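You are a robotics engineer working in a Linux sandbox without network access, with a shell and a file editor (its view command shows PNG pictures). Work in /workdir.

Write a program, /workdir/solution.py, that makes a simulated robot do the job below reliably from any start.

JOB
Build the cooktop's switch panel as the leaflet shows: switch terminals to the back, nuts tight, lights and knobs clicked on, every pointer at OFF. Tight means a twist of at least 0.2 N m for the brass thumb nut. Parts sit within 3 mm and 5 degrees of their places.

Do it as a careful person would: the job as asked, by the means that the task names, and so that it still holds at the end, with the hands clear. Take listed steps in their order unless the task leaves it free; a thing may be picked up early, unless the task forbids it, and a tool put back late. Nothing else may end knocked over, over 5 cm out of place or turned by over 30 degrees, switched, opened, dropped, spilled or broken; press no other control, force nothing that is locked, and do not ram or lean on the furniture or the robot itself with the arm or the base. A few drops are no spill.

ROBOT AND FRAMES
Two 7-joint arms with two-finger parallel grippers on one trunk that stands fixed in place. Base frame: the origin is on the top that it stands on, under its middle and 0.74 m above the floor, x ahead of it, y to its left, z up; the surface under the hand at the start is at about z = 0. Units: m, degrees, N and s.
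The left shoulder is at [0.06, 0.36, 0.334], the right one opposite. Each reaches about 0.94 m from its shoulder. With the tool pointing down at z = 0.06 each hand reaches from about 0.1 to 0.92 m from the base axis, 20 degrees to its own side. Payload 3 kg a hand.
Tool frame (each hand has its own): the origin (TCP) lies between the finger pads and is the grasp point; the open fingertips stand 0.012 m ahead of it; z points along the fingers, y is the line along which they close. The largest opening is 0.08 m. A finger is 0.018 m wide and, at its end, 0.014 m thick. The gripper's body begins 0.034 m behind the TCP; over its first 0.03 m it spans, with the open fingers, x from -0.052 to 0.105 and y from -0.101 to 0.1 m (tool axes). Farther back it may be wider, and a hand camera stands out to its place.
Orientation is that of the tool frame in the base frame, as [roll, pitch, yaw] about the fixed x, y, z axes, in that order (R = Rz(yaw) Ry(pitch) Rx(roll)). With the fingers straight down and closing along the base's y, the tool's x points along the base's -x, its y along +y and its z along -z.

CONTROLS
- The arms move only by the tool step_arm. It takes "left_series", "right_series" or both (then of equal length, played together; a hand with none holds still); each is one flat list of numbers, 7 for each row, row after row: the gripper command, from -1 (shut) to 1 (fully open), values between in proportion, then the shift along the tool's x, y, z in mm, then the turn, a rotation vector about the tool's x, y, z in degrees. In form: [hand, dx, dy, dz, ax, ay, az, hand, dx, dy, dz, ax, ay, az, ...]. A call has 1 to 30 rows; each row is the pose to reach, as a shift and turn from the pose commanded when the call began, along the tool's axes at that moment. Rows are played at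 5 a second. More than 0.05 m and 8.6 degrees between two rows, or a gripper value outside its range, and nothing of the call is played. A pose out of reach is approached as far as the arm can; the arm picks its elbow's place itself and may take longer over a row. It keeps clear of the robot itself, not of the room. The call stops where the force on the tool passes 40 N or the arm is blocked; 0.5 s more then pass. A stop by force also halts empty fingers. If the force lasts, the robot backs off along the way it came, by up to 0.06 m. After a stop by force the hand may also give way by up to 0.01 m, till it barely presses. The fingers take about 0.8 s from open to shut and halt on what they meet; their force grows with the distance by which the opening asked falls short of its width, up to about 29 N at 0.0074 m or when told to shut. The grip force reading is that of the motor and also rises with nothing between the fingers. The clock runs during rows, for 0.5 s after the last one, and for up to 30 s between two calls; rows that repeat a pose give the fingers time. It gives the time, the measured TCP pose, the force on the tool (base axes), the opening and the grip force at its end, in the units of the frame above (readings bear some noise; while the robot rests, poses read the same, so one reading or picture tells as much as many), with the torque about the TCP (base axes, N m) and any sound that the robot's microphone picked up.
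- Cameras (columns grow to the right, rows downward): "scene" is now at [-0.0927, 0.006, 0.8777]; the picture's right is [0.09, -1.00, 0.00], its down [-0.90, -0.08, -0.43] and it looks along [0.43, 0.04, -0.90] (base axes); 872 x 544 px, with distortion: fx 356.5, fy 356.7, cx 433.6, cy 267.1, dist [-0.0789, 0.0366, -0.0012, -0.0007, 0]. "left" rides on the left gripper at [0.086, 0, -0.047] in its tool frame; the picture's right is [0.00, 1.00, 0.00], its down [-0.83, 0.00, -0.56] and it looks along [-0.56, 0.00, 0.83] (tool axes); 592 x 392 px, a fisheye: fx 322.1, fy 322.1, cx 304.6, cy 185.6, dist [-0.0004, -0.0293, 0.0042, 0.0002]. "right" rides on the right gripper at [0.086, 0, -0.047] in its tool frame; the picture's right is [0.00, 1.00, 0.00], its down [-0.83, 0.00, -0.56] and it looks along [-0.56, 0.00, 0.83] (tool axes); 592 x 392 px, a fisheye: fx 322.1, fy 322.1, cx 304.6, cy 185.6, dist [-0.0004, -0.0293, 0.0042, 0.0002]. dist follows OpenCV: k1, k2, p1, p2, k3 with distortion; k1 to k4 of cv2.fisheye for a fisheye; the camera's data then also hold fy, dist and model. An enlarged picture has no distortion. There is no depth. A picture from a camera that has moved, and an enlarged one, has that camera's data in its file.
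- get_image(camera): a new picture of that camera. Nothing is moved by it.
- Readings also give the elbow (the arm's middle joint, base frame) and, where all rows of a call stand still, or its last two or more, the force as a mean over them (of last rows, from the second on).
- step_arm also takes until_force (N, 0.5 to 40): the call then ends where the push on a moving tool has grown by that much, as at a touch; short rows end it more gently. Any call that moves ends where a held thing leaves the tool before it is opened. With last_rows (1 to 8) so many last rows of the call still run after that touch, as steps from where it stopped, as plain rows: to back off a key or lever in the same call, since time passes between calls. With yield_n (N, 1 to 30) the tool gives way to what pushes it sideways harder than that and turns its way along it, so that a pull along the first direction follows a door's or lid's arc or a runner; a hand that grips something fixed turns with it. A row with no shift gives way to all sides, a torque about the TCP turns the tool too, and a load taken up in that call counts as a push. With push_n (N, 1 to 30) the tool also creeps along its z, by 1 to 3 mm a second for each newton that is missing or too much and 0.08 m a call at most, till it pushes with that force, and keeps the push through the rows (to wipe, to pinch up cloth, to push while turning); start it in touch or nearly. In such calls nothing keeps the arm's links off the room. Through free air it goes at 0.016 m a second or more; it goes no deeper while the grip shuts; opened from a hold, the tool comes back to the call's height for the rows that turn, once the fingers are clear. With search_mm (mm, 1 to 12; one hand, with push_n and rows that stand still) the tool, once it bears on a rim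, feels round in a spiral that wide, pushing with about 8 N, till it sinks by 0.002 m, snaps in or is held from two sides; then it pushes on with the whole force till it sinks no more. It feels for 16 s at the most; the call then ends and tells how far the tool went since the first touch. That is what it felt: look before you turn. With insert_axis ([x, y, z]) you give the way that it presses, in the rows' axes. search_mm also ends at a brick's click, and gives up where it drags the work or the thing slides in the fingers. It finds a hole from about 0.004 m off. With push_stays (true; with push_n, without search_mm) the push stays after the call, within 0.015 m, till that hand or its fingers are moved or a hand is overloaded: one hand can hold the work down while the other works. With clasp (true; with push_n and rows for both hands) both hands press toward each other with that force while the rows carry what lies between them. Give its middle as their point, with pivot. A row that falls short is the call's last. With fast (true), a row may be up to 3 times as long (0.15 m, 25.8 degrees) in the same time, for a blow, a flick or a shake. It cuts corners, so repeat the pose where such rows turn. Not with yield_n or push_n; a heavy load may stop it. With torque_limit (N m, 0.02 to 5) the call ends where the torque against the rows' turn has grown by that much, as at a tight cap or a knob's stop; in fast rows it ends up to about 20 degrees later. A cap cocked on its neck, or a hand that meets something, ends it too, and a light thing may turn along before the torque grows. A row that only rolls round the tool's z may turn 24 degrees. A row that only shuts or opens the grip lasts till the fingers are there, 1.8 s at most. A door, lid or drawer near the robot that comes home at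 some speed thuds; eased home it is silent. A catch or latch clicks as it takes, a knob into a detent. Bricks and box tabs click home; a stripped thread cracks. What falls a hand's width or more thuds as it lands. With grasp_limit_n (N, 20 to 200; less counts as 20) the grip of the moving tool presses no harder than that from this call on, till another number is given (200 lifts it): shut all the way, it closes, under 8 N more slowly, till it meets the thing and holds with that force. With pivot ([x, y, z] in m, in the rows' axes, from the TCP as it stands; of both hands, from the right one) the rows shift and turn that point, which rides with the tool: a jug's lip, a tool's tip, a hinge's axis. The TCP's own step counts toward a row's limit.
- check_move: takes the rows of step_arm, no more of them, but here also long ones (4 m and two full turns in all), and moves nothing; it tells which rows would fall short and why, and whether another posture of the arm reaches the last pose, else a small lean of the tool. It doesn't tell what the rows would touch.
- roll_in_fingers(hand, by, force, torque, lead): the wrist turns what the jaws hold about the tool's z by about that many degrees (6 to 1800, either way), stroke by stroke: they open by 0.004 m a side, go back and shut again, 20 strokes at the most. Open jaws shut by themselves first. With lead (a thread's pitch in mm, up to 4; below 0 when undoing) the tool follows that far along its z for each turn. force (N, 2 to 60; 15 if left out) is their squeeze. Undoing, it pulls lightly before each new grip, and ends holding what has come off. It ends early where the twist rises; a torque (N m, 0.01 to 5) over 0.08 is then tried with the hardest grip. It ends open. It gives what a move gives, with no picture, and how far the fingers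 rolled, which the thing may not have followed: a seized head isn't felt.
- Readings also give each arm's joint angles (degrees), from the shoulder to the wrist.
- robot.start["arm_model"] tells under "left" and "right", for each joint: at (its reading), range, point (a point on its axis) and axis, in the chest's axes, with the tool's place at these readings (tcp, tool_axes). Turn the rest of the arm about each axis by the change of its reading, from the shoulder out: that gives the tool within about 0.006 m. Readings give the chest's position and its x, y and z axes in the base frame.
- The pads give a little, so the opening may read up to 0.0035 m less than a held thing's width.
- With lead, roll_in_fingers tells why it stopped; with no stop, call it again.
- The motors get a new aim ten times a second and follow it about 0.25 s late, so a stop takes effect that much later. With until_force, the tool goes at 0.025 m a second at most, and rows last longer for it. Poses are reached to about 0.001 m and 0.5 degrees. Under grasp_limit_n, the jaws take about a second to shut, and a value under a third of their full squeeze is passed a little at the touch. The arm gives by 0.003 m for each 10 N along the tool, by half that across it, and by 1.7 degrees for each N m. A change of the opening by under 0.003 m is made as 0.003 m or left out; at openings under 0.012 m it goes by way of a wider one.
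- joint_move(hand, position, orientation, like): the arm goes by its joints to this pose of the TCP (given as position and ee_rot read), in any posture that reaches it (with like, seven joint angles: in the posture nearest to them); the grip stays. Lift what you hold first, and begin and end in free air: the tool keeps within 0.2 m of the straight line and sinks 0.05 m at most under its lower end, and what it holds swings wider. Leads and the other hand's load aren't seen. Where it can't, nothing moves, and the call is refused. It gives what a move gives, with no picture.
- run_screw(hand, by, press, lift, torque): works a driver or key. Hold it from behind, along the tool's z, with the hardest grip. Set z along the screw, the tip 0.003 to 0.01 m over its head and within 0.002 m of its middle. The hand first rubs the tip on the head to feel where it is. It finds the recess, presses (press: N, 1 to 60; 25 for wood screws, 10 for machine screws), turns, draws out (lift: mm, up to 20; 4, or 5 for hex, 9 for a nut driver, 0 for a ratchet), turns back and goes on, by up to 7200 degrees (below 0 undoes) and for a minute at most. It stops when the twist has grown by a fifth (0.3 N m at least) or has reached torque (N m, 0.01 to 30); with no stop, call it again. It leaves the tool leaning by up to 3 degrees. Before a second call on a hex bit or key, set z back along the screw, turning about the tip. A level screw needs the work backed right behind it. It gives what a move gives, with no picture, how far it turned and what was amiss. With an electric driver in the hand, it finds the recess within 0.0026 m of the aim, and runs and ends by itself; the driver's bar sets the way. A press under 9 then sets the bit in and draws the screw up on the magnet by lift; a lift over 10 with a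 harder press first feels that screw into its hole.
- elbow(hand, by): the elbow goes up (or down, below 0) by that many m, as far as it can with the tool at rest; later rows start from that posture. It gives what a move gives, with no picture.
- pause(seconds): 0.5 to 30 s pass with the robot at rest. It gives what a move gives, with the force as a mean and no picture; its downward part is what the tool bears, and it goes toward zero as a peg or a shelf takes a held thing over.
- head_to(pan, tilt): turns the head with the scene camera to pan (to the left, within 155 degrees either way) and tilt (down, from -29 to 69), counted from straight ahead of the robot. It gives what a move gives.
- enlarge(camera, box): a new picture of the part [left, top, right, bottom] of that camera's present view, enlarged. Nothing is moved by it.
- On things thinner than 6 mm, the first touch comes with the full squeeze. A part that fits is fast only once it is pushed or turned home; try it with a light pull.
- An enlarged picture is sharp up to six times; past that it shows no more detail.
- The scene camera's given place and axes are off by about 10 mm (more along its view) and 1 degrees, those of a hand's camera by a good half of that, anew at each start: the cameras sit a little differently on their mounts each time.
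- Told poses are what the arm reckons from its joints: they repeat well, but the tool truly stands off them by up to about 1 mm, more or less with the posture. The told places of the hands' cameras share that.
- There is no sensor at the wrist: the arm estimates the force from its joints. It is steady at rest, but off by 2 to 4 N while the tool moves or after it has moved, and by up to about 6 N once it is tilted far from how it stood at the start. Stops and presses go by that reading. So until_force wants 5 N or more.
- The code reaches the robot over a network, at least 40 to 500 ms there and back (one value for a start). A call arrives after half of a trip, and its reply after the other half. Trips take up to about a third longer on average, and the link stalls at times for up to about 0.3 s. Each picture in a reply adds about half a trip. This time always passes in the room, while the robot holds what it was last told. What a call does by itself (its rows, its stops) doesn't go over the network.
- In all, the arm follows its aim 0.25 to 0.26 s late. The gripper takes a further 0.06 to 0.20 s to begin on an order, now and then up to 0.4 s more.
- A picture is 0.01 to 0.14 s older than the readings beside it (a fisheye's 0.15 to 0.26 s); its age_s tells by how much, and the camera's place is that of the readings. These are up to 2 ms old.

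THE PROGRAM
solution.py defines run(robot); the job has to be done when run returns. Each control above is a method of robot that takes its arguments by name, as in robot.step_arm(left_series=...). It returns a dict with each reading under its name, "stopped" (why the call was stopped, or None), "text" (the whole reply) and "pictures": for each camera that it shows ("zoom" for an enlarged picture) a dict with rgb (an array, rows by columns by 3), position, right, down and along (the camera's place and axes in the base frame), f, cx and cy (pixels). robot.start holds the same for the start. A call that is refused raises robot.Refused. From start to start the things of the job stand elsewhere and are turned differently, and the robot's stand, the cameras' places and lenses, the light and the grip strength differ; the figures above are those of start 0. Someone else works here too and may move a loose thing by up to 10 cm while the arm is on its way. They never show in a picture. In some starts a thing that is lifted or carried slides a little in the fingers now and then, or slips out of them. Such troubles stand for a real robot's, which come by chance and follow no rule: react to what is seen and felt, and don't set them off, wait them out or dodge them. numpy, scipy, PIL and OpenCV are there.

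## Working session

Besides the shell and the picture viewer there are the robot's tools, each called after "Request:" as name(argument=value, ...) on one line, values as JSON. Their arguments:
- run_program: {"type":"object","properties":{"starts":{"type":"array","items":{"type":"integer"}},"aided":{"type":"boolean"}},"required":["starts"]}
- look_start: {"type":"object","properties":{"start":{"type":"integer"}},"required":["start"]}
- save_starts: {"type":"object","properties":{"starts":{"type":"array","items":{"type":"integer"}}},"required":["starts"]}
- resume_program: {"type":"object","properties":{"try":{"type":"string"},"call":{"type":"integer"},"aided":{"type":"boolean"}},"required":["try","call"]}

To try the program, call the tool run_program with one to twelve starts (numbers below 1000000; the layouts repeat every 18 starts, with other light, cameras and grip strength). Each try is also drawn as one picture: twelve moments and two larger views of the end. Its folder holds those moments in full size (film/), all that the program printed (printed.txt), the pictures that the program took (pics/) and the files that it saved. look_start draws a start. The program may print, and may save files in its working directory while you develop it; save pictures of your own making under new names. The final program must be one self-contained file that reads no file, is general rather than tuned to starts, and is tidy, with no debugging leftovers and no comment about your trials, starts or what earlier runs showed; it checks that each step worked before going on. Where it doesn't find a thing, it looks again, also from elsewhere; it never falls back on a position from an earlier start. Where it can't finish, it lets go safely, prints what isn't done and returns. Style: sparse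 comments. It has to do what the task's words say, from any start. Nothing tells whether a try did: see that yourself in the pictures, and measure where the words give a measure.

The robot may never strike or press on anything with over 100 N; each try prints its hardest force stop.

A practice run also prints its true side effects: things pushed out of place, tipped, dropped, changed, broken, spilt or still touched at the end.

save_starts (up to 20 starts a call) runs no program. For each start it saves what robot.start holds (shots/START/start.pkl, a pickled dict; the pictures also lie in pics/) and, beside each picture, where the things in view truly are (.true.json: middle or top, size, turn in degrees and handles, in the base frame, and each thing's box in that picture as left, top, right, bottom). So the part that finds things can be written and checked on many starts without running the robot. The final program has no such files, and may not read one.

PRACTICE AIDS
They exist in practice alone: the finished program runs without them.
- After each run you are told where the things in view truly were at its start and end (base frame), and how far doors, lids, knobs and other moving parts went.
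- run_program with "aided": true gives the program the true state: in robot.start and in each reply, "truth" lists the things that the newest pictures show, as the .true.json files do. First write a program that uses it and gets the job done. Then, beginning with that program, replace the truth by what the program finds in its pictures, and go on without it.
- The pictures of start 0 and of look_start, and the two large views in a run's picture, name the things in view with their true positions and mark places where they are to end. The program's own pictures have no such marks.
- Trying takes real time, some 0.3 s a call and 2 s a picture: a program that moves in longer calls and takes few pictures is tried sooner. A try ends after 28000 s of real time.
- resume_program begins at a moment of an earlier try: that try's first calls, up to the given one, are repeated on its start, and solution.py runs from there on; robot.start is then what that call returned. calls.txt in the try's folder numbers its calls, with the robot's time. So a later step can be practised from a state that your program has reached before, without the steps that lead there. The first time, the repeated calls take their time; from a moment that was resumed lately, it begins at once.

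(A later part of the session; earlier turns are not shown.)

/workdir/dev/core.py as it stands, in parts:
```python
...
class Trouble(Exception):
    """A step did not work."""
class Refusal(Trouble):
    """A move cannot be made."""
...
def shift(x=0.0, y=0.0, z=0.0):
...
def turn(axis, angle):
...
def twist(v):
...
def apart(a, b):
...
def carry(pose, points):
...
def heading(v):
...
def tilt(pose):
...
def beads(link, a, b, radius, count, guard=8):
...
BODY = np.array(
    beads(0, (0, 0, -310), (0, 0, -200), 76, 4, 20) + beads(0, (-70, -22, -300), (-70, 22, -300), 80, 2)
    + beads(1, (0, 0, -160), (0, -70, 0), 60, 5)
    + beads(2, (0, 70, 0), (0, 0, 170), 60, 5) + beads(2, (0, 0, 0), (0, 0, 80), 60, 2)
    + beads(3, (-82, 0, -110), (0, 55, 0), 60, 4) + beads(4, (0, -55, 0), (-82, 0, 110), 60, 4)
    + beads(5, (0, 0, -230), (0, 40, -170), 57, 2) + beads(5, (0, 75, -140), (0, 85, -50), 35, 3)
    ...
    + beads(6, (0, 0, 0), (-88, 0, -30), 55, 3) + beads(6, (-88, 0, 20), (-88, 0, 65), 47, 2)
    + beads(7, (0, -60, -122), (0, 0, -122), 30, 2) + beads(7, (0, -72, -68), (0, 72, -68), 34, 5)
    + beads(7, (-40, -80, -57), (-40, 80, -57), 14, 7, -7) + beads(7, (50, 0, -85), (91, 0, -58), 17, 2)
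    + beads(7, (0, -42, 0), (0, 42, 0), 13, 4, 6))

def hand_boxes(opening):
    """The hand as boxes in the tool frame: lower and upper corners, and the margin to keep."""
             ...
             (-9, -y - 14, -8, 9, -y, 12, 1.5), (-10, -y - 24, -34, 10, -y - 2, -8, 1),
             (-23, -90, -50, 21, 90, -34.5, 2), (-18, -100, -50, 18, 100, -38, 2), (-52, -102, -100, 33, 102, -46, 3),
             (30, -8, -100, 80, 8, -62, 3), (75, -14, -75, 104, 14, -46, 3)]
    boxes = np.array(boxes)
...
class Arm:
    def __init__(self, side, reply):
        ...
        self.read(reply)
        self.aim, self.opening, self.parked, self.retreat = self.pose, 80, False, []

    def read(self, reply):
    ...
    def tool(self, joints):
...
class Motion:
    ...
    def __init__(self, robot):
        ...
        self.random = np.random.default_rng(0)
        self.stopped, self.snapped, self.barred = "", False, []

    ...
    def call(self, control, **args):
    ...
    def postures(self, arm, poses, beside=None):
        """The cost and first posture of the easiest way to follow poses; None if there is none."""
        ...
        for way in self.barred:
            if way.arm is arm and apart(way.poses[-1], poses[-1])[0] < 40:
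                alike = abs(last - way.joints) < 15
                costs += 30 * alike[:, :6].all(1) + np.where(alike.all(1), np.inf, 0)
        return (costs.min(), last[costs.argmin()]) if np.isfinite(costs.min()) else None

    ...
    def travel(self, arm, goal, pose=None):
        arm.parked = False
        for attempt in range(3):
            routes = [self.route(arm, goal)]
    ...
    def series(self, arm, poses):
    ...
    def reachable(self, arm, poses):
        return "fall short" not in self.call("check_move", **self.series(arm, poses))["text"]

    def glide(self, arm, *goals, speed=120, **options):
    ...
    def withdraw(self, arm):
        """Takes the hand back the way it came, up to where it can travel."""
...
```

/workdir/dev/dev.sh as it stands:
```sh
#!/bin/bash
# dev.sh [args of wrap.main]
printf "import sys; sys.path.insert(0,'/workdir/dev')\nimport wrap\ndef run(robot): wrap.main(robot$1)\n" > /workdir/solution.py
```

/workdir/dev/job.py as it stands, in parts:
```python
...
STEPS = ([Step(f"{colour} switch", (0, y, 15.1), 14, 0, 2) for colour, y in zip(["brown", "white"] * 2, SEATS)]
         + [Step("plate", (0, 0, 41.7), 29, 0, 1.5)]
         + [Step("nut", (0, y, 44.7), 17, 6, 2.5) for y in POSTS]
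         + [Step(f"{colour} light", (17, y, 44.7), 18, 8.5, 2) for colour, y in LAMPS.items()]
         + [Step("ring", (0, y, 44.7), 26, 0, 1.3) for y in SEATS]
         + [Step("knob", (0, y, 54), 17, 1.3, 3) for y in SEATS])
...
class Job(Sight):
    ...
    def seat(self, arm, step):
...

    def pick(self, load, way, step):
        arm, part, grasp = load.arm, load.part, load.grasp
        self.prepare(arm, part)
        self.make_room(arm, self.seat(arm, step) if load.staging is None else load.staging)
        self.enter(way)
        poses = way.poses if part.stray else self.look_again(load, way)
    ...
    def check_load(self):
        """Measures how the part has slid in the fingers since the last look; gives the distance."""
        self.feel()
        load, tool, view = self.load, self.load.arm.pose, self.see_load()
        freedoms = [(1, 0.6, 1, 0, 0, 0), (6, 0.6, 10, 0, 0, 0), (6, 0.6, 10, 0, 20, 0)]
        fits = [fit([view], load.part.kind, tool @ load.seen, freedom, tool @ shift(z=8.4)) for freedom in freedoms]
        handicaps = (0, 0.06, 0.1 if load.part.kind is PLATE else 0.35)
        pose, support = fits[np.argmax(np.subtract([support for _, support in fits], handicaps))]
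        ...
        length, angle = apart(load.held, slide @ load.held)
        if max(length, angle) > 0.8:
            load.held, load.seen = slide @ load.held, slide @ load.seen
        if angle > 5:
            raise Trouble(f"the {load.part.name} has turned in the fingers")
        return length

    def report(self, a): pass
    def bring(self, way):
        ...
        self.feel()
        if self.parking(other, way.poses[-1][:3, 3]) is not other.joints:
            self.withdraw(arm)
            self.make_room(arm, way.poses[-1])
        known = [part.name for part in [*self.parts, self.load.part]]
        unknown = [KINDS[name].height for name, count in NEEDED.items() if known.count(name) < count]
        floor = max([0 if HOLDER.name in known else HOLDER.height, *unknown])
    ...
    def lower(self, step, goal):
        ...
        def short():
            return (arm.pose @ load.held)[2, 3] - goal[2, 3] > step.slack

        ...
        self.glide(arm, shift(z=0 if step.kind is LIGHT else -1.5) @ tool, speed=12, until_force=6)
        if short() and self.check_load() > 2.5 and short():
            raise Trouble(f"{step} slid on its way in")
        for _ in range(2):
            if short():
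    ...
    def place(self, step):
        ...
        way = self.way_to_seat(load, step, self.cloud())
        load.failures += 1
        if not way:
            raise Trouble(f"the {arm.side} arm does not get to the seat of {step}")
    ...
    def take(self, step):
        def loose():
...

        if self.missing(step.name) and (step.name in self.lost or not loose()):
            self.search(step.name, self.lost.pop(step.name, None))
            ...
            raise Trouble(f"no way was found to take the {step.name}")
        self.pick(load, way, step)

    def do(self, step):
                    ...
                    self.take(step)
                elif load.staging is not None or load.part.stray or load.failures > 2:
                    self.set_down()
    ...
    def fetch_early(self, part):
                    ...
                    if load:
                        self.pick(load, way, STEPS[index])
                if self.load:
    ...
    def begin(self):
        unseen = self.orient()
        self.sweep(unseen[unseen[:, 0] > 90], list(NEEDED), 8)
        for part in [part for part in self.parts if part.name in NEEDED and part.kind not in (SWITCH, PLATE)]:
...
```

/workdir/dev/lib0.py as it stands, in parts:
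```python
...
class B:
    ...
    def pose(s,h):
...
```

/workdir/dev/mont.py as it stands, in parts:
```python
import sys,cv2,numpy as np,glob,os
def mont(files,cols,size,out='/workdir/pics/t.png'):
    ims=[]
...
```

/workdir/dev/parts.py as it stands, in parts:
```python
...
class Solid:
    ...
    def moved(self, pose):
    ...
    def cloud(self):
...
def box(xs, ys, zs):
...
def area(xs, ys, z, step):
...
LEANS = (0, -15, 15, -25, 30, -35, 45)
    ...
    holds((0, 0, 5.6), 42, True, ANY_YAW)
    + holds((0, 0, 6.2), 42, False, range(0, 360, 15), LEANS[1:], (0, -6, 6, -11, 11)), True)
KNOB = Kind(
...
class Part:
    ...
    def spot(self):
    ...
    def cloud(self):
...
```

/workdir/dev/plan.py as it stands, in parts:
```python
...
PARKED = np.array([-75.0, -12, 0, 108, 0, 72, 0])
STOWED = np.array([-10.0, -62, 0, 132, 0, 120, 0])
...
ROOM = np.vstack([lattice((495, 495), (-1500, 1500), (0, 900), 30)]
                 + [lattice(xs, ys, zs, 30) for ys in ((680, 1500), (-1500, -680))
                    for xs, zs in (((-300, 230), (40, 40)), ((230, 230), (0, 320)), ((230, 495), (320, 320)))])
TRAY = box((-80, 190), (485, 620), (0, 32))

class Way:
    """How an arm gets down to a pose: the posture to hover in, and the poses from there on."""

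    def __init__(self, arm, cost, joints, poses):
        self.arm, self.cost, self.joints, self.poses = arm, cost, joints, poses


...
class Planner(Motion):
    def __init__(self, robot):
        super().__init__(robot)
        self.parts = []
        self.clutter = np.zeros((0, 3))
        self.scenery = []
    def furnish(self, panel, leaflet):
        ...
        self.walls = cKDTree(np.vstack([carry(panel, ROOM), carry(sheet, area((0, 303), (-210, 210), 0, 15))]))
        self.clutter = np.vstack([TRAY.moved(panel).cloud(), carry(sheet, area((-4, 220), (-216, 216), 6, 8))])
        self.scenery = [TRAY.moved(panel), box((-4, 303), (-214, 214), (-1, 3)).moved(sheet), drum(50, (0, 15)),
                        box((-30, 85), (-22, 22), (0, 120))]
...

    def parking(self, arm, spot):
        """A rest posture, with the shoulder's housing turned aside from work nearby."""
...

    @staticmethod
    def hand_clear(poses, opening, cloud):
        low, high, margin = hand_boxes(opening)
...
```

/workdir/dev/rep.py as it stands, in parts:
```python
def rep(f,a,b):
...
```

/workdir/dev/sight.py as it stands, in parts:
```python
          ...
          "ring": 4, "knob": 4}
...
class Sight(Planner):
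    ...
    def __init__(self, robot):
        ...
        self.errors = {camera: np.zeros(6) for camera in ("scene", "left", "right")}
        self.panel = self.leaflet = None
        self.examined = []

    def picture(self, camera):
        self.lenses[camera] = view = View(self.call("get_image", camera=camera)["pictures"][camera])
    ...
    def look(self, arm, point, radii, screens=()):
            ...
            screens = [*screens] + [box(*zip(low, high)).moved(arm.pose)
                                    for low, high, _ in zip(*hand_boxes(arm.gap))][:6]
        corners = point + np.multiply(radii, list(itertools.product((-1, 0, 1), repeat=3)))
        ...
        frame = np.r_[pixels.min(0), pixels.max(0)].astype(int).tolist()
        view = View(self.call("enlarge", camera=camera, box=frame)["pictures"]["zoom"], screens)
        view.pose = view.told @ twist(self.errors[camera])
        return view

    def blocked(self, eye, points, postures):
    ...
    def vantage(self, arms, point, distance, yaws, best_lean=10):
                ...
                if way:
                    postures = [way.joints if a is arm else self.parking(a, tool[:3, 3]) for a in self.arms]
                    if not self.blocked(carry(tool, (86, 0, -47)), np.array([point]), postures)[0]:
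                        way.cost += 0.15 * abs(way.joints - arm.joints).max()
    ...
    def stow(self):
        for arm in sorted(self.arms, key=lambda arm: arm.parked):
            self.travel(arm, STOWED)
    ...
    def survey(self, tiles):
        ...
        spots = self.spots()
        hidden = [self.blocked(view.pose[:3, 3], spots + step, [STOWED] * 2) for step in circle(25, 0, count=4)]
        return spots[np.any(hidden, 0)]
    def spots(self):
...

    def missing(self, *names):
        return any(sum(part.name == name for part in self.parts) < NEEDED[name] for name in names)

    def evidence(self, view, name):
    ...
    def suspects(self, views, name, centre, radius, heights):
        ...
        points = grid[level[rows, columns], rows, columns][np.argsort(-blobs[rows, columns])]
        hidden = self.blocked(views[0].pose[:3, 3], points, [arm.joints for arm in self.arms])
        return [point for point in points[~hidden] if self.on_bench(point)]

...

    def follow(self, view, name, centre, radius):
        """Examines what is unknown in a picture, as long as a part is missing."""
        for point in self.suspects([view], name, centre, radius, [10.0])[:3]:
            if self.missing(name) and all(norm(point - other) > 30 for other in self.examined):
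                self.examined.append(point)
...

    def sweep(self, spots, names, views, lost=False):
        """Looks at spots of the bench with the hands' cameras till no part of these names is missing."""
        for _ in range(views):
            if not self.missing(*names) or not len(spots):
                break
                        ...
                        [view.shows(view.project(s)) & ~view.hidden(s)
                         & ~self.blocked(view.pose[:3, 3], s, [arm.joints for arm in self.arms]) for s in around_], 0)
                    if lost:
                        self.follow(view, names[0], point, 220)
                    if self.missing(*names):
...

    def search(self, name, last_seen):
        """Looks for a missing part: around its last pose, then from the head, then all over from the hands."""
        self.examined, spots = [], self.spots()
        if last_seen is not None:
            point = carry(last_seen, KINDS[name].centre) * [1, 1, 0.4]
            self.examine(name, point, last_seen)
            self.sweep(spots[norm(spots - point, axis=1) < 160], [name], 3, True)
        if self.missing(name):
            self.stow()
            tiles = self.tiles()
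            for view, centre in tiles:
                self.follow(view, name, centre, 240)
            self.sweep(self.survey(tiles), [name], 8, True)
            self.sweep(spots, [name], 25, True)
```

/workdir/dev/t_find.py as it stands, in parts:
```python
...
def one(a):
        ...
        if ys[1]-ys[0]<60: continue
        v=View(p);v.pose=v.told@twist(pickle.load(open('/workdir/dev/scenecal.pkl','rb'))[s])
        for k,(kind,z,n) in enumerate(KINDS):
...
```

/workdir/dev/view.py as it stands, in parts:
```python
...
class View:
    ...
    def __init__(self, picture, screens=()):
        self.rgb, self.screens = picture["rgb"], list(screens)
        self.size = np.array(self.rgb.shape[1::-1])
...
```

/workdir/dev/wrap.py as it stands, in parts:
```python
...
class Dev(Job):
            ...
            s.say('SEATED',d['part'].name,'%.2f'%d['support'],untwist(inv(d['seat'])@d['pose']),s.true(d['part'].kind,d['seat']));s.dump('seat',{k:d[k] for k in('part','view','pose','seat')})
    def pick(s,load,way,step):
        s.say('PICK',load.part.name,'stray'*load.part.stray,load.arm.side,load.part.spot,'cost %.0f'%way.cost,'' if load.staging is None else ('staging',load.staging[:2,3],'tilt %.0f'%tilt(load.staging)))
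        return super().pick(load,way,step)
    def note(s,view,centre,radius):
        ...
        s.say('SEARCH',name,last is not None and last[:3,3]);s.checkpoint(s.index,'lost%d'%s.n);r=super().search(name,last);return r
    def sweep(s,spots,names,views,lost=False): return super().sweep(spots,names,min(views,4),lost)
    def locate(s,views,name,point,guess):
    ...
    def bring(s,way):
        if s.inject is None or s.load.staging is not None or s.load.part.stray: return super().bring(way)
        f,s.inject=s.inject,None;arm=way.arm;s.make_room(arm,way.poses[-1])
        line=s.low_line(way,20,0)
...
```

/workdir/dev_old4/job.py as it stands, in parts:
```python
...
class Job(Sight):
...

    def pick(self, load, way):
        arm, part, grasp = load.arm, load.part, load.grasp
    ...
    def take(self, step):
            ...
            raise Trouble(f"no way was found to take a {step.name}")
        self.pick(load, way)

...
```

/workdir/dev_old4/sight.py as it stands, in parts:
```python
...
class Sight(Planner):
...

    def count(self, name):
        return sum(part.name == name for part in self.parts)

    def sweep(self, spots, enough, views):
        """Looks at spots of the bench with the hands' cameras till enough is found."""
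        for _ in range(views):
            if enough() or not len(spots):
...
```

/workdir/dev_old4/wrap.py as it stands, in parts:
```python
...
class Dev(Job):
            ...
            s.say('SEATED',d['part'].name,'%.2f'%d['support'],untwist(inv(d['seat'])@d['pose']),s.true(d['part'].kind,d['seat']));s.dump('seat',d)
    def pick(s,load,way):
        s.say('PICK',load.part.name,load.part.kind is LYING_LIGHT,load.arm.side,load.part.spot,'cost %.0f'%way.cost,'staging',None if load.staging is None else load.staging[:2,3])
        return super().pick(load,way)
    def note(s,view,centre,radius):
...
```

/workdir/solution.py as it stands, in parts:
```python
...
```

```bash
cd /workdir; cat > /tmp/a.py <<'E'
import sys;sys.path.insert(0,'/workdir/dev')
from wrap import *
for run in sorted(glob.glob('/workdir/runs/03[3-9]*')):
    ref=None;cnt=0
    for f in sorted(glob.glob(run+'/load_*.pkl')):
        try: d=load(f)
        except Exception as e: continue
        l=d['load'];k=l.part.kind;p=l.arm.pose@l.held;mid=carry(p,k.centre)
        T=[t for t in d.get('truth') or [] if k.name in t['name']]
        if not T: continue
        t=min(T,key=lambda t:norm(np.array(t['centre'])*1000-mid));c=np.array(t['centre'])*1000
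        if norm(c-mid)>20: continue
        loc=carry(inv(l.arm.pose),c);rel=t['tilt']-tilt(p@k.body);cnt+=1
        if ref is None or ref[0]!=(l.part.name,round(l.gap,3)): ref=((l.part.name,round(l.gap,3)),loc,rel);continue
        if norm(loc-ref[1])>2.2 or abs(rel-ref[2])>3.5: print(run[-11:],f[-8:-4],l.part.name,'moved',(loc-ref[1]).round(1),'tilt',round(rel-ref[2]),'down',(-l.arm.pose[2,:3]).round(1),'z %.0f'%l.arm.pose[2,3])
    print(run[-11:],cnt,end='; ')
E
python /tmp/a.py
```

```text
/033_start6 0; /034_start0 0; /035_start0 0; /035_start1 0; /036_start0 2; /037_start0 0232 nut moved [-2.  -0.5  0.8] tilt 0 down [-0. -0.  1.] z 84
/037_start0 18; /037_start1 0073 brown switch moved [1.  0.4 2. ] tilt 1 down [0. 0. 1.] z 86
/037_start1 16; 038_start12 0083 brown switch moved [ 9.2 -0.2  0.1] tilt 0 down [0. 0. 1.] z 23
038_start12 0087 brown switch moved [ 9.2 -0.7  0.5] tilt 0 down [-0. -0.  1.] z 87
038_start12 15; /038_start8 0; /039_start0 38; /039_start8 0117 brown switch moved [-0.7 -0.5 -1.6] tilt 9 down [-0.  0.  1.] z 88
/039_start8 0120 brown switch moved [-1.8 -0.3 -1.4] tilt 10 down [-0.  0.  1.] z 42
/039_start8 0126 brown switch moved [-1.2  0.3 -1.8] tilt 7 down [-0.  0.  1.] z 115
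/039_start8 0129 brown switch moved [-1.2 -0.5 -1.8] tilt 7 down [-0.  0.  1.] z 42
/039_start8 0135 brown switch moved [-1.   0.3 -1.6] tilt 5 down [0. 0. 1.] z 108
/039_start8 0138 brown switch moved [-1.1  0.3 -2.3] tilt 5 down [0. 0. 1.] z 43
/039_start8 0219 white switch moved [ 5.3 -0.4 -2. ] tilt 0 down [ 0.4 -0.   0.9] z 24
/039_start8 0224 white switch moved [ 5.6 -0.3 -2. ] tilt 0 down [ 0.4 -0.   0.9] z 86
/039_start8 0652 ring moved [-1.1  0.7  0.2] tilt 4 down [0. 0. 1.] z 62
/039_start8 44; 
```

View /workdir/runs/039_start8/film.png

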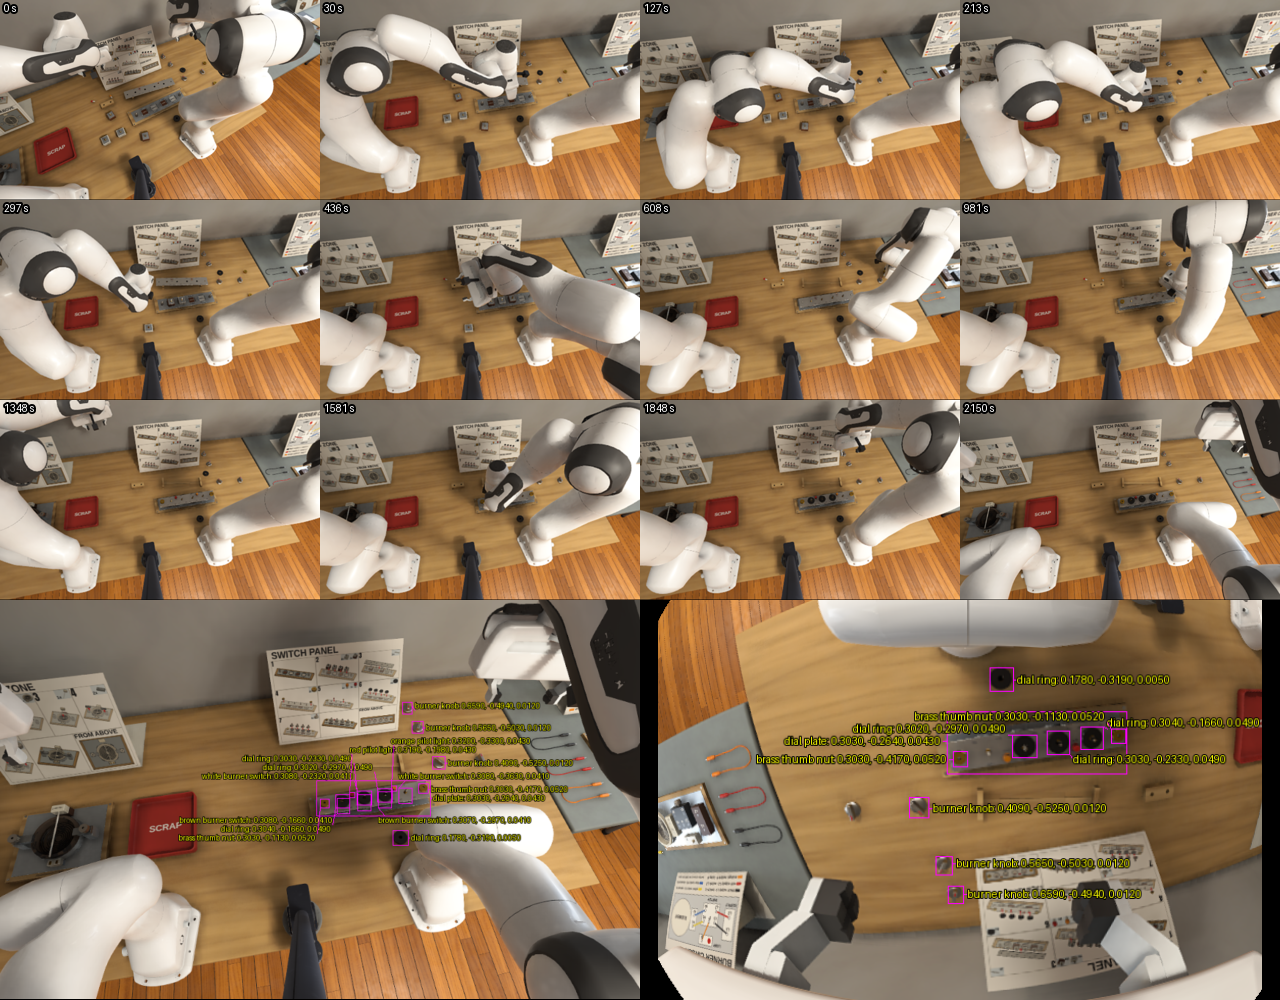

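```bash
cd /workdir; cat dev/ov.py | head -30; cat dev/t_plan.py; cat dev/show.py
```

```text
from view import *
from mont import mont
import pickle
np.set_printoptions(precision=2,suppress=True,linewidth=200)
def overlay(v,items,text=''):
    im=v.rgb[...,::-1].copy()
    for kind,pose in items:
        for u in v.outline(kind,pose)[1]: cv2.circle(im,tuple((u*16).astype(int)),20,(0,255,0),-1,16,4)
    cv2.putText(im,text,(4,24),0,.8,(255,0,255),2);return im
def patches(v,kind,pose):
    out=[]
    for l in kind.looks:
        k=Kind('',kind.solids,[(l[0],1,l[2])]);out.append(v.likeness(k,np.array([[*pose[:2,3],heading(pose[:3,0])]]),pose[2,3])[0])
    return np.array(out)
import sys,pickle,time,glob;sys.path.insert(0,'/workdir/dev')
from job import *
from tru import layout,from_truth
import multiprocessing as mp
PAN=pickle.load(open('/workdir/dev/panels.pkl','rb'))
class R:
    def __init__(s,n): s.start=pickle.load(open('/workdir/shots/%d/start.pkl'%n,'rb'))
def world(s):
    j=Job(R(s));L=layout(s)
    for f in glob.glob('/workdir/runs/02[78]*start%d/survey.pkl'%s):
        T={}
        for p,t in pickle.load(open(f,'rb'))[0]:
            for x in t: T[x['name'],tuple(x['centre'])]=x
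        L+=[p for p in from_truth(T.values()) if all(norm(p.spot-q.spot)>10 for q in L)]
    pl=[p for p in L if p.kind is PLATE][0]
    pan,leaf=PAN[s][:2] if s in PAN else (shift(304,pl.spot[1]-15),shift(565,pl.spot[1]-15))
    j.panel=Part(PANEL,pan,fixed=True);j.parts=L+[j.panel];j.furnish(pan,leaf);j.leaflet=leaf
    j.parts+=[Part(HOLDER,shift(z=-20)@shift(*p.pose[:3,3])@shift(0,-22),fixed=True) for p in L if p.kind is LIGHT]
    for a in j.arms: a.joints=PARKED.copy();a.pose=a.aim=a.tool(PARKED);a.parked=True;j.panels[a.side]=pan
    return j
def one(s):
    j=world(s);out=[];t0=time.time()
    def pick(load,way,st): j.load=load;out.append('EARLY:%s%s%.0f'%(load.part.name,load.part.spot.round(),way.cost))
    def down(): j.load.part.pose=j.load.staging;j.load=None
    j.pick,j.set_down,j.orient,j.sweep=pick,down,lambda:np.zeros((0,3)),lambda *a:0
    j.begin();out.append('(%.0fs)'%(time.time()-t0))
    for st in STEPS:
        P=[p for p in j.parts if p.name==st.name and not p.fixed];t=time.time()
        if not P: out.append('(no %s)'%st.name);continue
        c,load,way=j.direct(P,st);tag=''
        if not load:
            load,way=j.indirect(P,st);tag='*';c=way.cost if way else 0
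        if not load: out.append('FAIL:%s@%s(%.0fs)'%(st.name,[p.spot.round().tolist() for p in P],time.time()-t));continue
        out.append('%s%s%s%.0f%s'%(st.kind.name[:2],tag,load.arm.side[0].upper(),c,'(%.0fs)'%(time.time()-t)*(time.time()-t>6)))
        a=load.arm;a.parked=False;j.other(a).parked=True;j.other(a).joints=PARKED.copy()
        j.parts.remove(load.part)
        if st.kind is PLATE: j.parts.append(Part(REST,shift(z=-16)@load.part.pose,fixed=True))
        j.parts.append(Part(st.kind,j.panel.pose@st.seat,load.part.colour,fixed=True))
        if st.kind is LIGHT:
            p=j.parts[-1];w=cheapest(j.way_to(arm,j.panel.pose@st.seat@turn('z',y)@shift(z=22.5)@DOWN,0,j.cloud(p),16) for arm in j.arms for y in ANY_YAW)
            if not w: out.append('NOPRESS')
    print(s,'y%.0f'%j.panel.spot[1],' '.join(out),'%.0fs'%(time.time()-t0),flush=True)
if __name__=='__main__':
    mp.Pool(2).map(one,[int(a) for a in sys.argv[1:]] or range(18),1)
import sys;sys.path.insert(0,'/workdir/dev')
from wrap import *
from ov import *
def get(f):
    d=load(f);v=d['view'];v.smooth=cv2.GaussianBlur(v.rgb.astype(np.float32),(0,0),0.9);return d,v
if __name__=='__main__':
    ims=[]
    for f in sorted(sum([glob.glob('/workdir/runs/%s*/%s.pkl'%(sys.argv[1],p)) for p in sys.argv[4:]],[])):
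        d,v=get(f)
        if 'load' in f: ims.append(overlay(v,[(d['load'].part.kind,d['pose'])],f[-13:-4]))
        else: ims.append(overlay(v,[(d['part'].kind,d['pose'])],f[-13:-4]))
    mont(ims,int(sys.argv[2]),int(sys.argv[3]))
```

```bash
cd /workdir; cat > /tmp/a.py <<'E'
import sys;sys.path.insert(0,'/workdir/dev')
from wrap import *
from mont import mont
PAN=pickle.load(open('/workdir/dev/panels.pkl','rb'));CAL=pickle.load(open('/workdir/dev/scenecal.pkl','rb'))
ims=[]
for s in sorted(PAN):
    f=glob.glob('/workdir/runs/02[78]*start%d/survey.pkl'%s)[0];v=View(pickle.load(open(f,'rb'))[0][0][0])
    v.pose=v.told@twist(CAL[s][:6]);pan=PAN[s][0]
    xs,ys=np.arange(260,-200,-1.5),np.arange(800,400,-1.5)
    g=carry(pan,np.stack(np.meshgrid(xs,ys,[25],indexing='ij'),-1)[:,:,0])
    im=np.nan_to_num(v.sample(v.rgb.astype(np.float32),g)).astype(np.uint8)[...,::-1].copy()
    P=lambda x,y:(int((800-y)/1.5),int((260-x)/1.5))
    cv2.rectangle(im,P(190,620),P(-80,485),(0,255,0),1);cv2.putText(im,str(s),(4,24),0,.8,(255,0,255),2);ims.append(im)
cv2.imwrite('/workdir/pics/t.png',np.vstack([np.hstack(ims[i:i+6]) for i in (0,6)]))
E
python /tmp/a.py
```

```text
(no output)
```

View /workdir/pics/t.png

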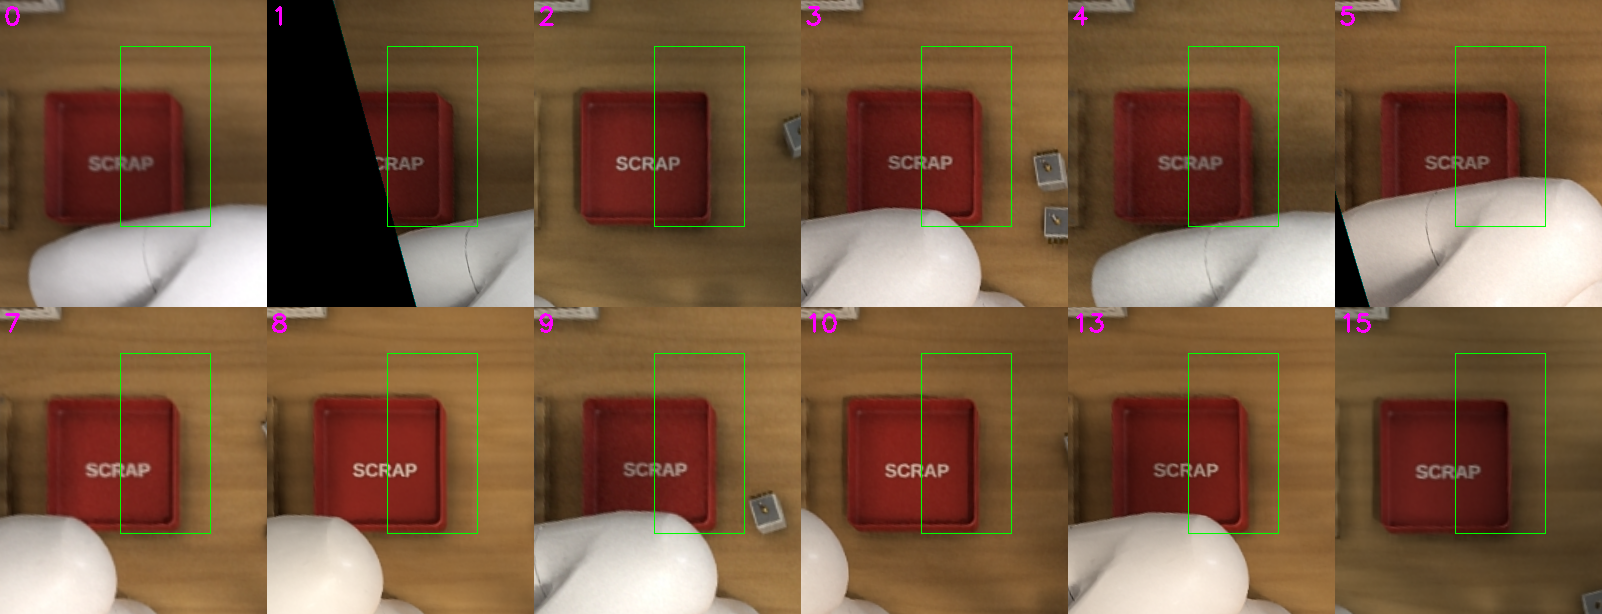

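```bash
cd /workdir/dev; cat rep.py; cat > /tmp/e.py <<'E'
import sys;sys.path.insert(0,'/workdir/dev')
from rep import rep
rep('core.py','''    + beads(7, (0, -60, -122), (0, 0, -122), 30, 2) + beads(7, (0, -72, -68), (0, 72, -68), 34, 5)
    + beads(7, (-40, -80, -57), (-40, 80, -57), 14, 7, -7) + beads(7, (50, 0, -85), (91, 0, -58), 17, 2)
''','''    + beads(7, (0, -66, -122), (0, 66, -122), 30, 3) + beads(7, (0, -72, -68), (0, 72, -68), 34, 5)
    + beads(7, (-43, -14, -55), (-43, 14, -55), 14, 2, 7) + beads(7, (50, 0, -85), (91, 0, -68), 22, 2, 3)
''')
rep('core.py','''(-18, -100, -50, 18, 100, -38, 2), (-52, -102, -100, 33, 102, -46, 3),
             (30, -8, -100, 80, 8, -62, 3), (75, -14, -75, 104, 14, -46, 3)]''','''(-18, -100, -50, 18, 100, -38, 2), (-33, -102, -100, 33, 102, -46, 3),
             (-52, -26, -100, -30, 26, -46, 3), (30, -8, -100, 80, 8, -62, 3), (75, -14, -75, 104, 14, -46, 3)]''')
rep('core.py','''            if way.arm is arm and apart(way.poses[-1], poses[-1])[0] < 40:
                alike = abs(last - way.joints) < 15
                costs += 30 * alike[:, :6].all(1) + np.where(alike.all(1), np.inf, 0)
''','''            length, angle = apart(way.poses[-1], poses[-1])
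            if way.arm is arm and length < 40:
                alike = abs(last - way.joints) < 15
                costs += 30 * alike[:, :6].all(1) + np.where(alike.all(1) & (length < 8), np.inf, 0)
                costs += way.penalty if max(length, angle) < 4 else 0
''')
rep('core.py','''        return "fall short" not in self.call("check_move", **self.series(arm, poses))["text"]
''','''        self.verdict = self.call("check_move", **self.series(arm, poses))["text"]
        return "fall short" not in self.verdict
''')
rep('core.py','''self.stopped, self.snapped, self.barred = "", False, []''','''self.stopped, self.verdict, self.snapped, self.barred = "", "", False, []''')
rep('core.py','''self.aim, self.opening, self.parked, self.retreat = self.pose, 80, False, []''','''self.aim, self.opening, self.parking, self.retreat = self.pose, 80, None, []''')
rep('core.py','''        arm.parked = False
''','''        arm.parking = None
''')
rep('parts.py','''range(0, 360, 15), LEANS[1:], (0, -6, 6, -11, 11))''','''range(0, 360, 15), (*LEANS[1:], 50), (0, -6, 6, -11, 11))''')
rep('plan.py','''(((-300, 230), (40, 40)),''','''(((-300, 230), (60, 60)),''')
rep('plan.py','''TRAY = box((-80, 190), (485, 620), (0, 32))''','''TRAY = box((-75, 132), (525, 740), (0, 34))''')
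rep('plan.py','''    """How an arm gets down to a pose: the posture to hover in, and the poses from there on."""

    def __init__(self, arm, cost, joints, poses):
        self.arm, self.cost, self.joints, self.poses = arm, cost, joints, poses
''','''    """How an arm gets down to a pose: its posture and the other arm's to begin with, and the poses from there on."""

    def __init__(self, arm, cost, joints, beside, poses):
        self.arm, self.cost, self.joints, self.beside, self.poses = arm, cost, joints, beside, poses
        self.penalty = 15
''')
rep('plan.py','''        self.parts = []
''','''        self.parts, self.panel = [], None
''')
rep('sight.py','self.panel = self.leaflet = None','self.leaflet = None')
rep('plan.py','''        self.clutter = np.vstack([TRAY.moved(panel).cloud(), carry(sheet, area((-4, 220), (-216, 216), 6, 8))])
''','''        self.clutter = np.vstack([TRAY.moved(panel).cloud(), carry(sheet, area((-4, 220), (-216, 216), 6, 8)),
                                  carry(panel, ROOM[(ROOM[:, 2] == 60) & (abs(ROOM[:, 1]) < 1000)])])
''')
s=open('plan.py').read();a=s.index('    def parking(');b=s.index('    @staticmethod\n    def hand_clear')
s=s[:a]+'''    def parkings(self, arm, spot):
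        """Rest postures for work at a spot, with the shoulder's housing turned aside from what is near."""
        def aside(towards):
            return float(np.clip(-arm.outward * heading(towards), -60, 75))

        to_panel, to_spot = self.panel.spot - arm.shoulder[:2], spot[:2] - arm.shoulder[:2]
        firsts = [arm.parking] if arm.parking is not None and len(self.other(arm).body) > len(BODY) else []
        firsts += [round(aside(to_panel), -1) if norm(to_panel) < 400 else PARKED[0]]
        firsts += [round(aside(to_spot), -1)] if norm(to_spot) < 300 else []
        return [np.r_[first, PARKED[1], PARKED[0] - first, PARKED[3:]] for first in dict.fromkeys(firsts)]

    def make_room(self, way):
        """Parks the other arm; the working one backs off if it is in the way."""
        other = self.other(way.arm)
        if other.parking != way.beside[0]:
            try:
                self.travel(other, way.beside)
            except Refusal:
                self.travel(way.arm, STOWED)
                self.travel(other, way.beside)
            other.parking = way.beside[0]

    def enter(self, way):
        """Takes an arm to the start of its way; a way that fails is not offered again."""
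        try:
            self.make_room(way)
            self.travel(way.arm, way.joints, way.poses[0])
            if len(way.poses) > 1 and not self.reachable(way.arm, way.poses[1:]):
                way.penalty += 200 * ("no clear posture" in self.verdict)
                raise Refusal(f"the {way.arm.side} arm would fall short")
        except Refusal:
            self.barred.append(way)
            raise

    def way_along(self, arm, poses, cost=0):
        for i, beside in enumerate(self.parkings(self.other(arm), poses[-1][:3, 3])):
            found = self.postures(arm, poses, beside)
            if found:
                return Way(arm, found[0] + cost + 15 * i + 20 * (arm.parking is not None), found[1], beside, poses)
        return None

'''+s[b:]
open('plan.py','w').write(s)
rep('sight.py','''                    postures = [way.joints if a is arm else self.parking(a, tool[:3, 3]) for a in self.arms]
''','''                    postures = [way.joints if a is arm else way.beside for a in self.arms]
''')
rep('sight.py','''key=lambda arm: arm.parked):''','''key=lambda arm: arm.parking is not None):''')
rep('sight.py','''for low, high, _ in zip(*hand_boxes(arm.gap))][:6]''','''for low, high, _ in zip(*hand_boxes(arm.gap))][:6]''')
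rep('sight.py','''        view = View(self.call("enlarge", camera=camera, box=frame)["pictures"]["zoom"], screens)
        view.pose = view.told @ twist(self.errors[camera])
''','''        view = View(self.call("enlarge", camera=camera, box=frame)["pictures"]["zoom"], screens)
        view.pose, view.postures = view.told @ twist(self.errors[camera]), [arm.joints for arm in self.arms]
''')
rep('view.py','''self.rgb, self.screens = picture["rgb"], list(screens)''','''self.rgb, self.screens, self.postures = picture["rgb"], list(screens), []''')
rep('sight.py','''points, [arm.joints for arm in self.arms])
        return [point''','''points, views[0].postures)
        return [point''')
rep('sight.py','''self.blocked(view.pose[:3, 3], spots + step, [STOWED] * 2)''','''self.blocked(view.pose[:3, 3], spots + step, view.postures)''')
rep('sight.py','''s, [arm.joints for arm in self.arms]) for s in around_]''','''s, view.postures) for s in around_]''')
rep('sight.py','''    def missing(self, *names):
        return any(sum(part.name == name for part in self.parts) < NEEDED[name] for name in names)
''','''    def count(self, name):
        return sum(part.name == name for part in self.parts)

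    def missing(self):
        return any(self.count(name) < count for name, count in self.wanted.items())
''')
rep('sight.py','''        self.examined = []

''','''        self.wanted, self.examined = NEEDED, []

''')
s=open('sight.py').read();a=s.index('    def follow(')
t=s[a:]
t=t.replace('self.missing(name)','self.missing()').replace('self.missing(*names)','self.missing()')
t=t.replace('def sweep(self, spots, names, views, lost=False):','def sweep(self, spots, views, lost=None):').replace('till no part of these names is missing','till nothing is missing; lost may lie anyhow').replace('self.follow(view, names[0], point, 220)','self.follow(view, lost, point, 220)')
t=t[:t.index('    def search(')]+'''    def search(self, name, last_seen):
        """Looks for one more part: around its last pose, then from the head, then all over from the hands."""
        self.wanted, self.examined, spots = {name: self.count(name) + 1}, [], self.spots()
        if last_seen is not None:
            point = carry(last_seen, KINDS[name].centre) * [1, 1, 0.4]
            self.examine(name, point, last_seen)
            self.sweep(spots[norm(spots - point, axis=1) < 160], 3, name)
        if self.missing():
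            self.stow()
            tiles = self.tiles()
            unseen = self.survey(tiles)
            self.sweep(unseen, 6)
            for view, centre in tiles:
                self.follow(view, name, centre, 240)
            self.sweep(unseen, 8, name)
            self.sweep(spots, 25, name)
'''
open('sight.py','w').write(s[:a]+t)
rep('job.py','''        self.make_room(arm, self.seat(arm, step) if load.staging is None else load.staging)
''','')
rep('job.py','def pick(self, load, way, step):','def pick(self, load, way):')
rep('job.py','self.pick(load, way, step)','self.pick(load, way)')
rep('job.py','self.pick(load, way, STEPS[index])','self.pick(load, way)')
rep('job.py','''        if self.parking(other, way.poses[-1][:3, 3]) is not other.joints:
            self.withdraw(arm)
            self.make_room(arm, way.poses[-1])
        known = [part.name for part in [*self.parts, self.load.part]]
''','''        if other.parking != way.beside[0]:
            self.withdraw(arm)
            self.make_room(way)
        known = [part.name for part in [*self.parts, self.load.part]]
''')
rep('job.py','''        """Measures how the part has slid in the fingers since the last look; gives the distance."""''','''        """Measures how the part has slid down in the fingers since the last look."""''')
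rep('job.py','''        freedoms = [(1, 0.6, 1, 0, 0, 0), (6, 0.6, 10, 0, 0, 0), (6, 0.6, 10, 0, 20, 0)]
        fits = [fit([view], load.part.kind, tool @ load.seen, freedom, tool @ shift(z=8.4)) for freedom in freedoms]
''','''        pinch = shift(*carry(tool, (0, 0, 8.4))) @ turn("z", heading(tool[:3, 1]) - 90)
        freedoms = [(0.6, 0.6, 0.6, 0, 0, 0), (1, 0.6, 10, 0, 0, 0), (3, 0.6, 10, 0, 20, 0)]
        fits = [fit([view], load.part.kind, tool @ load.seen, freedom, pinch) for freedom in freedoms]
''')
rep('job.py','''        if max(length, angle) > 0.8:''','''        if max(length, angle) > 1:''')
rep('job.py','''has turned in the fingers")
        return length
''','''has turned in the fingers")
''')
rep('job.py','''        if short() and self.check_load() > 2.5 and short():
            raise Trouble(f"{step} slid on its way in")
''','')
rep('job.py','''            return (arm.pose @ load.held)[2, 3] - goal[2, 3] > step.slack''','''            return not self.snapped and (arm.pose @ load.held)[2, 3] - goal[2, 3] > step.slack''')
rep('job.py','''        load.failures += 1
''','''        load.failures += 1 if way else 2
''')
rep('job.py','load.failures > 2','load.failures > 1')
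rep('job.py','''        if self.missing(step.name) and (step.name in self.lost or not loose()):''','''        if not loose() or (step.name in self.lost and self.count(step.name) < NEEDED[step.name]):''')
rep('job.py','''self.sweep(unseen[unseen[:, 0] > 90], list(NEEDED), 8)''','''self.sweep(unseen[unseen[:, 0] > 90], 8)''')
rep('wrap.py','def pick(s,load,way,step):','def pick(s,load,way):');rep('wrap.py','super().pick(load,way,step)','super().pick(load,way)')
rep('wrap.py','def sweep(s,spots,names,views,lost=False): return super().sweep(spots,names,min(views,4),lost)','def sweep(s,spots,views,lost=None): return super().sweep(spots,min(views,8),lost)')
rep('wrap.py','s.make_room(arm,way.poses[-1])','s.make_room(way)')
rep('t_plan.py','def pick(load,way,st)','def pick(load,way)');rep('t_plan.py','a.parked=True;j.panels','a.parking=-75;j.panels');rep('t_plan.py','a.parked=False;j.other(a).parked=True;j.other(a).joints=PARKED.copy()','a.parking=None;j.other(a).parking=way.beside[0];j.other(a).joints=way.beside')
E
python /tmp/e.py; grep -n "parked\|missing(" *.py | grep -v "^t_\|lib0" ; python build.py /tmp/s.py; time python t_plan.py 8 13
```

```text
def rep(f,a,b):
    p='/workdir/dev/%s.py'%f;s=open(p).read()
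    assert s.count(a)==1,(f,s.count(a),a[:60])
    open(p,'w').write(s.replace(a,b))
core.py:162:        self.aim, self.opening, self.parked, self.retreat = self.pose, 80, False, []
core.py:370:        arm.parked = False
job.py:431:        if self.missing(step.name) and (step.name in self.lost or not loose()):
mech.py:74:        for a in s.arms: a.opening=a.gap;a.parked=abs(a.joints[0]+a.joints[2]+75)<10
plan.py:52:            return arm.joints if arm.parked else PARKED
plan.py:54:        if arm.parked and abs(arm.joints[0] - first) < 25:
plan.py:67:            other.parked = True
plan.py:82:        return found and Way(arm, found[0] + cost + 20 * arm.parked, found[1], poses)
sight.py:154:        for arm in sorted(self.arms, key=lambda arm: arm.parked):
sight.py:250:    def missing(self, *names):
sight.py:362:            if self.missing(name) and all(norm(point - other) > 30 for other in self.examined):
sight.py:369:            if not self.missing(*names) or not len(spots):
sight.py:386:                    if self.missing(*names):
sight.py:399:        if self.missing(name):
1932 lines
13 y-165 EARLY:ring[ 178. -376.]133 (51s) swL63 swL23 swL63 swL35 plL23 nuR114 (no nut) li*R10 liR88 riR22 riR32 riL66 riR181 knR23 knR25 knR64 knR87 74s
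8 y-265 EARLY:ring[ 178. -319.]113 (50s) swL64 swL26 swL27 swL48 plL27 nuR58 nuR80 li*R10 li*R10 riR32 riL62 riR125 (no ring) knR37 knR76 kn*R6 kn*R43 79sTraceback (most recent call last):
  File "/tmp/e.py", line 3, in <module>
    rep('core.py','''    + beads(7, (0, -60, -122), (0, 0, -122), 30, 2) + beads(7, (0, -72, -68), (0, 72, -68), 34, 5)
    ~~~^^^^^^^^^^^^^^^^^^^^^^^^^^^^^^^^^^^^^^^^^^^^^^^^^^^^^^^^^^^^^^^^^^^^^^^^^^^^^^^^^^^^^^^^^^^^^^^^^^^^^^^^^^^^^^^^
        + beads(7, (-40, -80, -57), (-40, 80, -57), 14, 7, -7) + beads(7, (50, 0, -85), (91, 0, -58), 17, 2)
        ^^^^^^^^^^^^^^^^^^^^^^^^^^^^^^^^^^^^^^^^^^^^^^^^^^^^^^^^^^^^^^^^^^^^^^^^^^^^^^^^^^^^^^^^^^^^^^^^^^^^
    ''','''    + beads(7, (0, -66, -122), (0, 66, -122), 30, 3) + beads(7, (0, -72, -68), (0, 72, -68), 34, 5)
    ^^^^^^^^^^^^^^^^^^^^^^^^^^^^^^^^^^^^^^^^^^^^^^^^^^^^^^^^^^^^^^^^^^^^^^^^^^^^^^^^^^^^^^^^^^^^^^^^^^^^^^^^^^
        + beads(7, (-43, -14, -55), (-43, 14, -55), 14, 2, 7) + beads(7, (50, 0, -85), (91, 0, -68), 22, 2, 3)
        ^^^^^^^^^^^^^^^^^^^^^^^^^^^^^^^^^^^^^^^^^^^^^^^^^^^^^^^^^^^^^^^^^^^^^^^^^^^^^^^^^^^^^^^^^^^^^^^^^^^^^^
    ''')
    ^^^^
  File "/workdir/dev/rep.py", line 2, in rep
    p='/workdir/dev/%s.py'%f;s=open(p).read()
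                               ~~~~^^^
FileNotFoundError: [Errno 2] No such file or directory: '/workdir/dev/core.py.py'

real	1m19.485s
user	2m22.278s
sys	0m9.975s
```

```bash
cd /workdir/dev; sed -i "s/%s.py'%f;/%s.py'%f.removesuffix('.py');/" rep.py; python /tmp/e.py 2>&1 | tail -3; grep -n "parked" core.py plan.py sight.py job.py wrap.py; python build.py /tmp/s.py; sed -i "s/out.append('EARLY:%s%s%.0f'%(load.part.name,load.part.spot.round(),way.cost))/out.append('EARLY:%s%s%s%.0f,%s'%(load.part.name,load.part.spot.round(),load.arm.side[0],way.cost,way.poses[-1][:3,2].round(2)))/" t_plan.py; (python t_plan.py > /tmp/plan.txt 2>&1 &) ; sleep 500; cat /tmp/plan.txt
```

```text
1944 lines
1 y136 (2s) swL119 swL64 swL57 swL94 plL69 nuL84 nuL39 liL66 liL114 riR60 riR22 riR40 riL80 knR62 knR22 knR22 (no knob) 24s
0 y36 (6s) swR66 swL63 swL79 swL100 plL70 nuL68 nuL55 li*L7 li*L8 riL50 riL47 riR63 riR101 knR20 knR21 knR23 (no knob) 35s
2 y-465 EARLY:orange light[ 454. -291.]r28,[ 0.  0. -1.] (4s) swL92 swR91 swR158 swR57 plR76 nuR80 nuR17 liR89 liR69 riR80 riR80 riR76 riR79 knR84 knR87 kn*R7 (no knob) 25s
4 y36 (3s) swR65 swR89 swR42 sw*L105(16s) plL21 nuL118 nuR112 liL126 li*L8 riL52 riL37 riL41 riL50 knL30 knL26 knL23 (no knob) 43s
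3 y-165 EARLY:ring[ 184. -421.]r85,[-0.73  0.24 -0.64] EARLY:orange light[410.  40.]l31,[ 0.  0. -1.] (62s) swR68 swR30 swR55 swR95 plR35 nuR21 nuR135 liR21 liL123 riL26 riL29 riL41 riR125 knR26 knR29 knR84 (no knob) 85s
6 y-80 EARLY:red light[362. 164.]r32,[ 0.  0. -1.] (5s) swR81 swR28 swR43 swR57 plR20 nuR22 nuR135 liL120 li*L9 riL22 riL40 riL55 riR98 knR20 knR47 kn*R10 (no knob) 30s
7 y-265 (1s) swL65 swL24 swL27 swL65 plL23 nuR62 nuR136 li*R9 liR89 riR35 riR83 riR97 ri*R60(41s) knR37 knR81 knR85 (no knob) 62s
8 y-265 EARLY:ring[ 178. -319.]r151,[-0.45 -0.62 -0.64] (53s) swL64 swL26 swL27 swL48 plL27 nuR60 nuR82 li*R9(6s) li*R9 riR34 riL62 riR128 (no ring) knR38 knR82 kn*R8 kn*R38 82s
9 y-164 (1s) swR71 swR26 swR56 swR69 plR35 nuR20 nuR131 liR22 li*R11 riR22 riL66 riR198 riR193 knR29 knR87 kn*R8 (no knob) 32s
5 y-14 EARLY:orange light[412. 182.]l30,[ 0.  0. -1.] (3s) swR65 swR60 swR103 swR78 plR23 nuR97 (no nut) liR95 liL129 riR61 riR23 ri*R122(136s) ri*R126(75s) knR23 knR32 knR36 kn*R10 235s
10 y-364 EARLY:red light[ 419. -131.]r30,[ 0.  0. -1.] (8s) swL64 swL27 swL69 swR114 plR102 nuR77 nuR71 liR86 li*R25 riR79 riR82 riR82 (no ring) knR83 knR85 knR86 knR88 26s
11 y-385 (0s) swL65 swL33 swR161 swR56 plR80 nuR79 nuR93 li*R7 li*R7 riR78 riR80 riR80 riR80 knR83 knR85 knR87 (no knob) 28s
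13 y-165 EARLY:ring[ 178. -376.]r142,[-0.66  0.38 -0.64] (64s) swL63 swL23 swL63 swL35 plL23 nuR109 (no nut) li*R10 liR85 riR26 riR36 riL66 riR182 knR26 knR28 knR73 knR92 89s
12 y20 (2s) swL66 swL62 swL88 swL58 plL21 nuR66 nuR84 li*R11 li*R11 riR19 riL84 riL54 ri*L43(66s) knL26 knL23 kn*L10 (no knob) 100s
15 y-465 (0s) swL98 swR118 sw*L55(26s) swR167 plR76 nuR79 nuR16 liR71 liR142 riR80 riR82 riR98 riR118 knR83 knR83 knR77 (no knob) 46s
```

```bash
sleep 100; tail -3 /tmp/plan.txt; cd /workdir; dev/dev.sh ""
```

```text
12 y20 (2s) swL66 swL62 swL88 swL58 plL21 nuR66 nuR84 li*R11 li*R11 riR19 riL84 riL54 ri*L43(66s) knL26 knL23 kn*L10 (no knob) 100s
15 y-465 (0s) swL98 swR118 sw*L55(26s) swR167 plR76 nuR79 nuR16 liR71 liR142 riR80 riR82 riR98 riR118 knR83 knR83 knR77 (no knob) 46s
16 y8 (3s) swR66 swL67 swR92 swR92 plR22 nuR80 nuR100 liR48 li*R29 riR22 riR42 riL64 ri*L79(78s) knL38 knL27 knL22 (no knob) 108s
```

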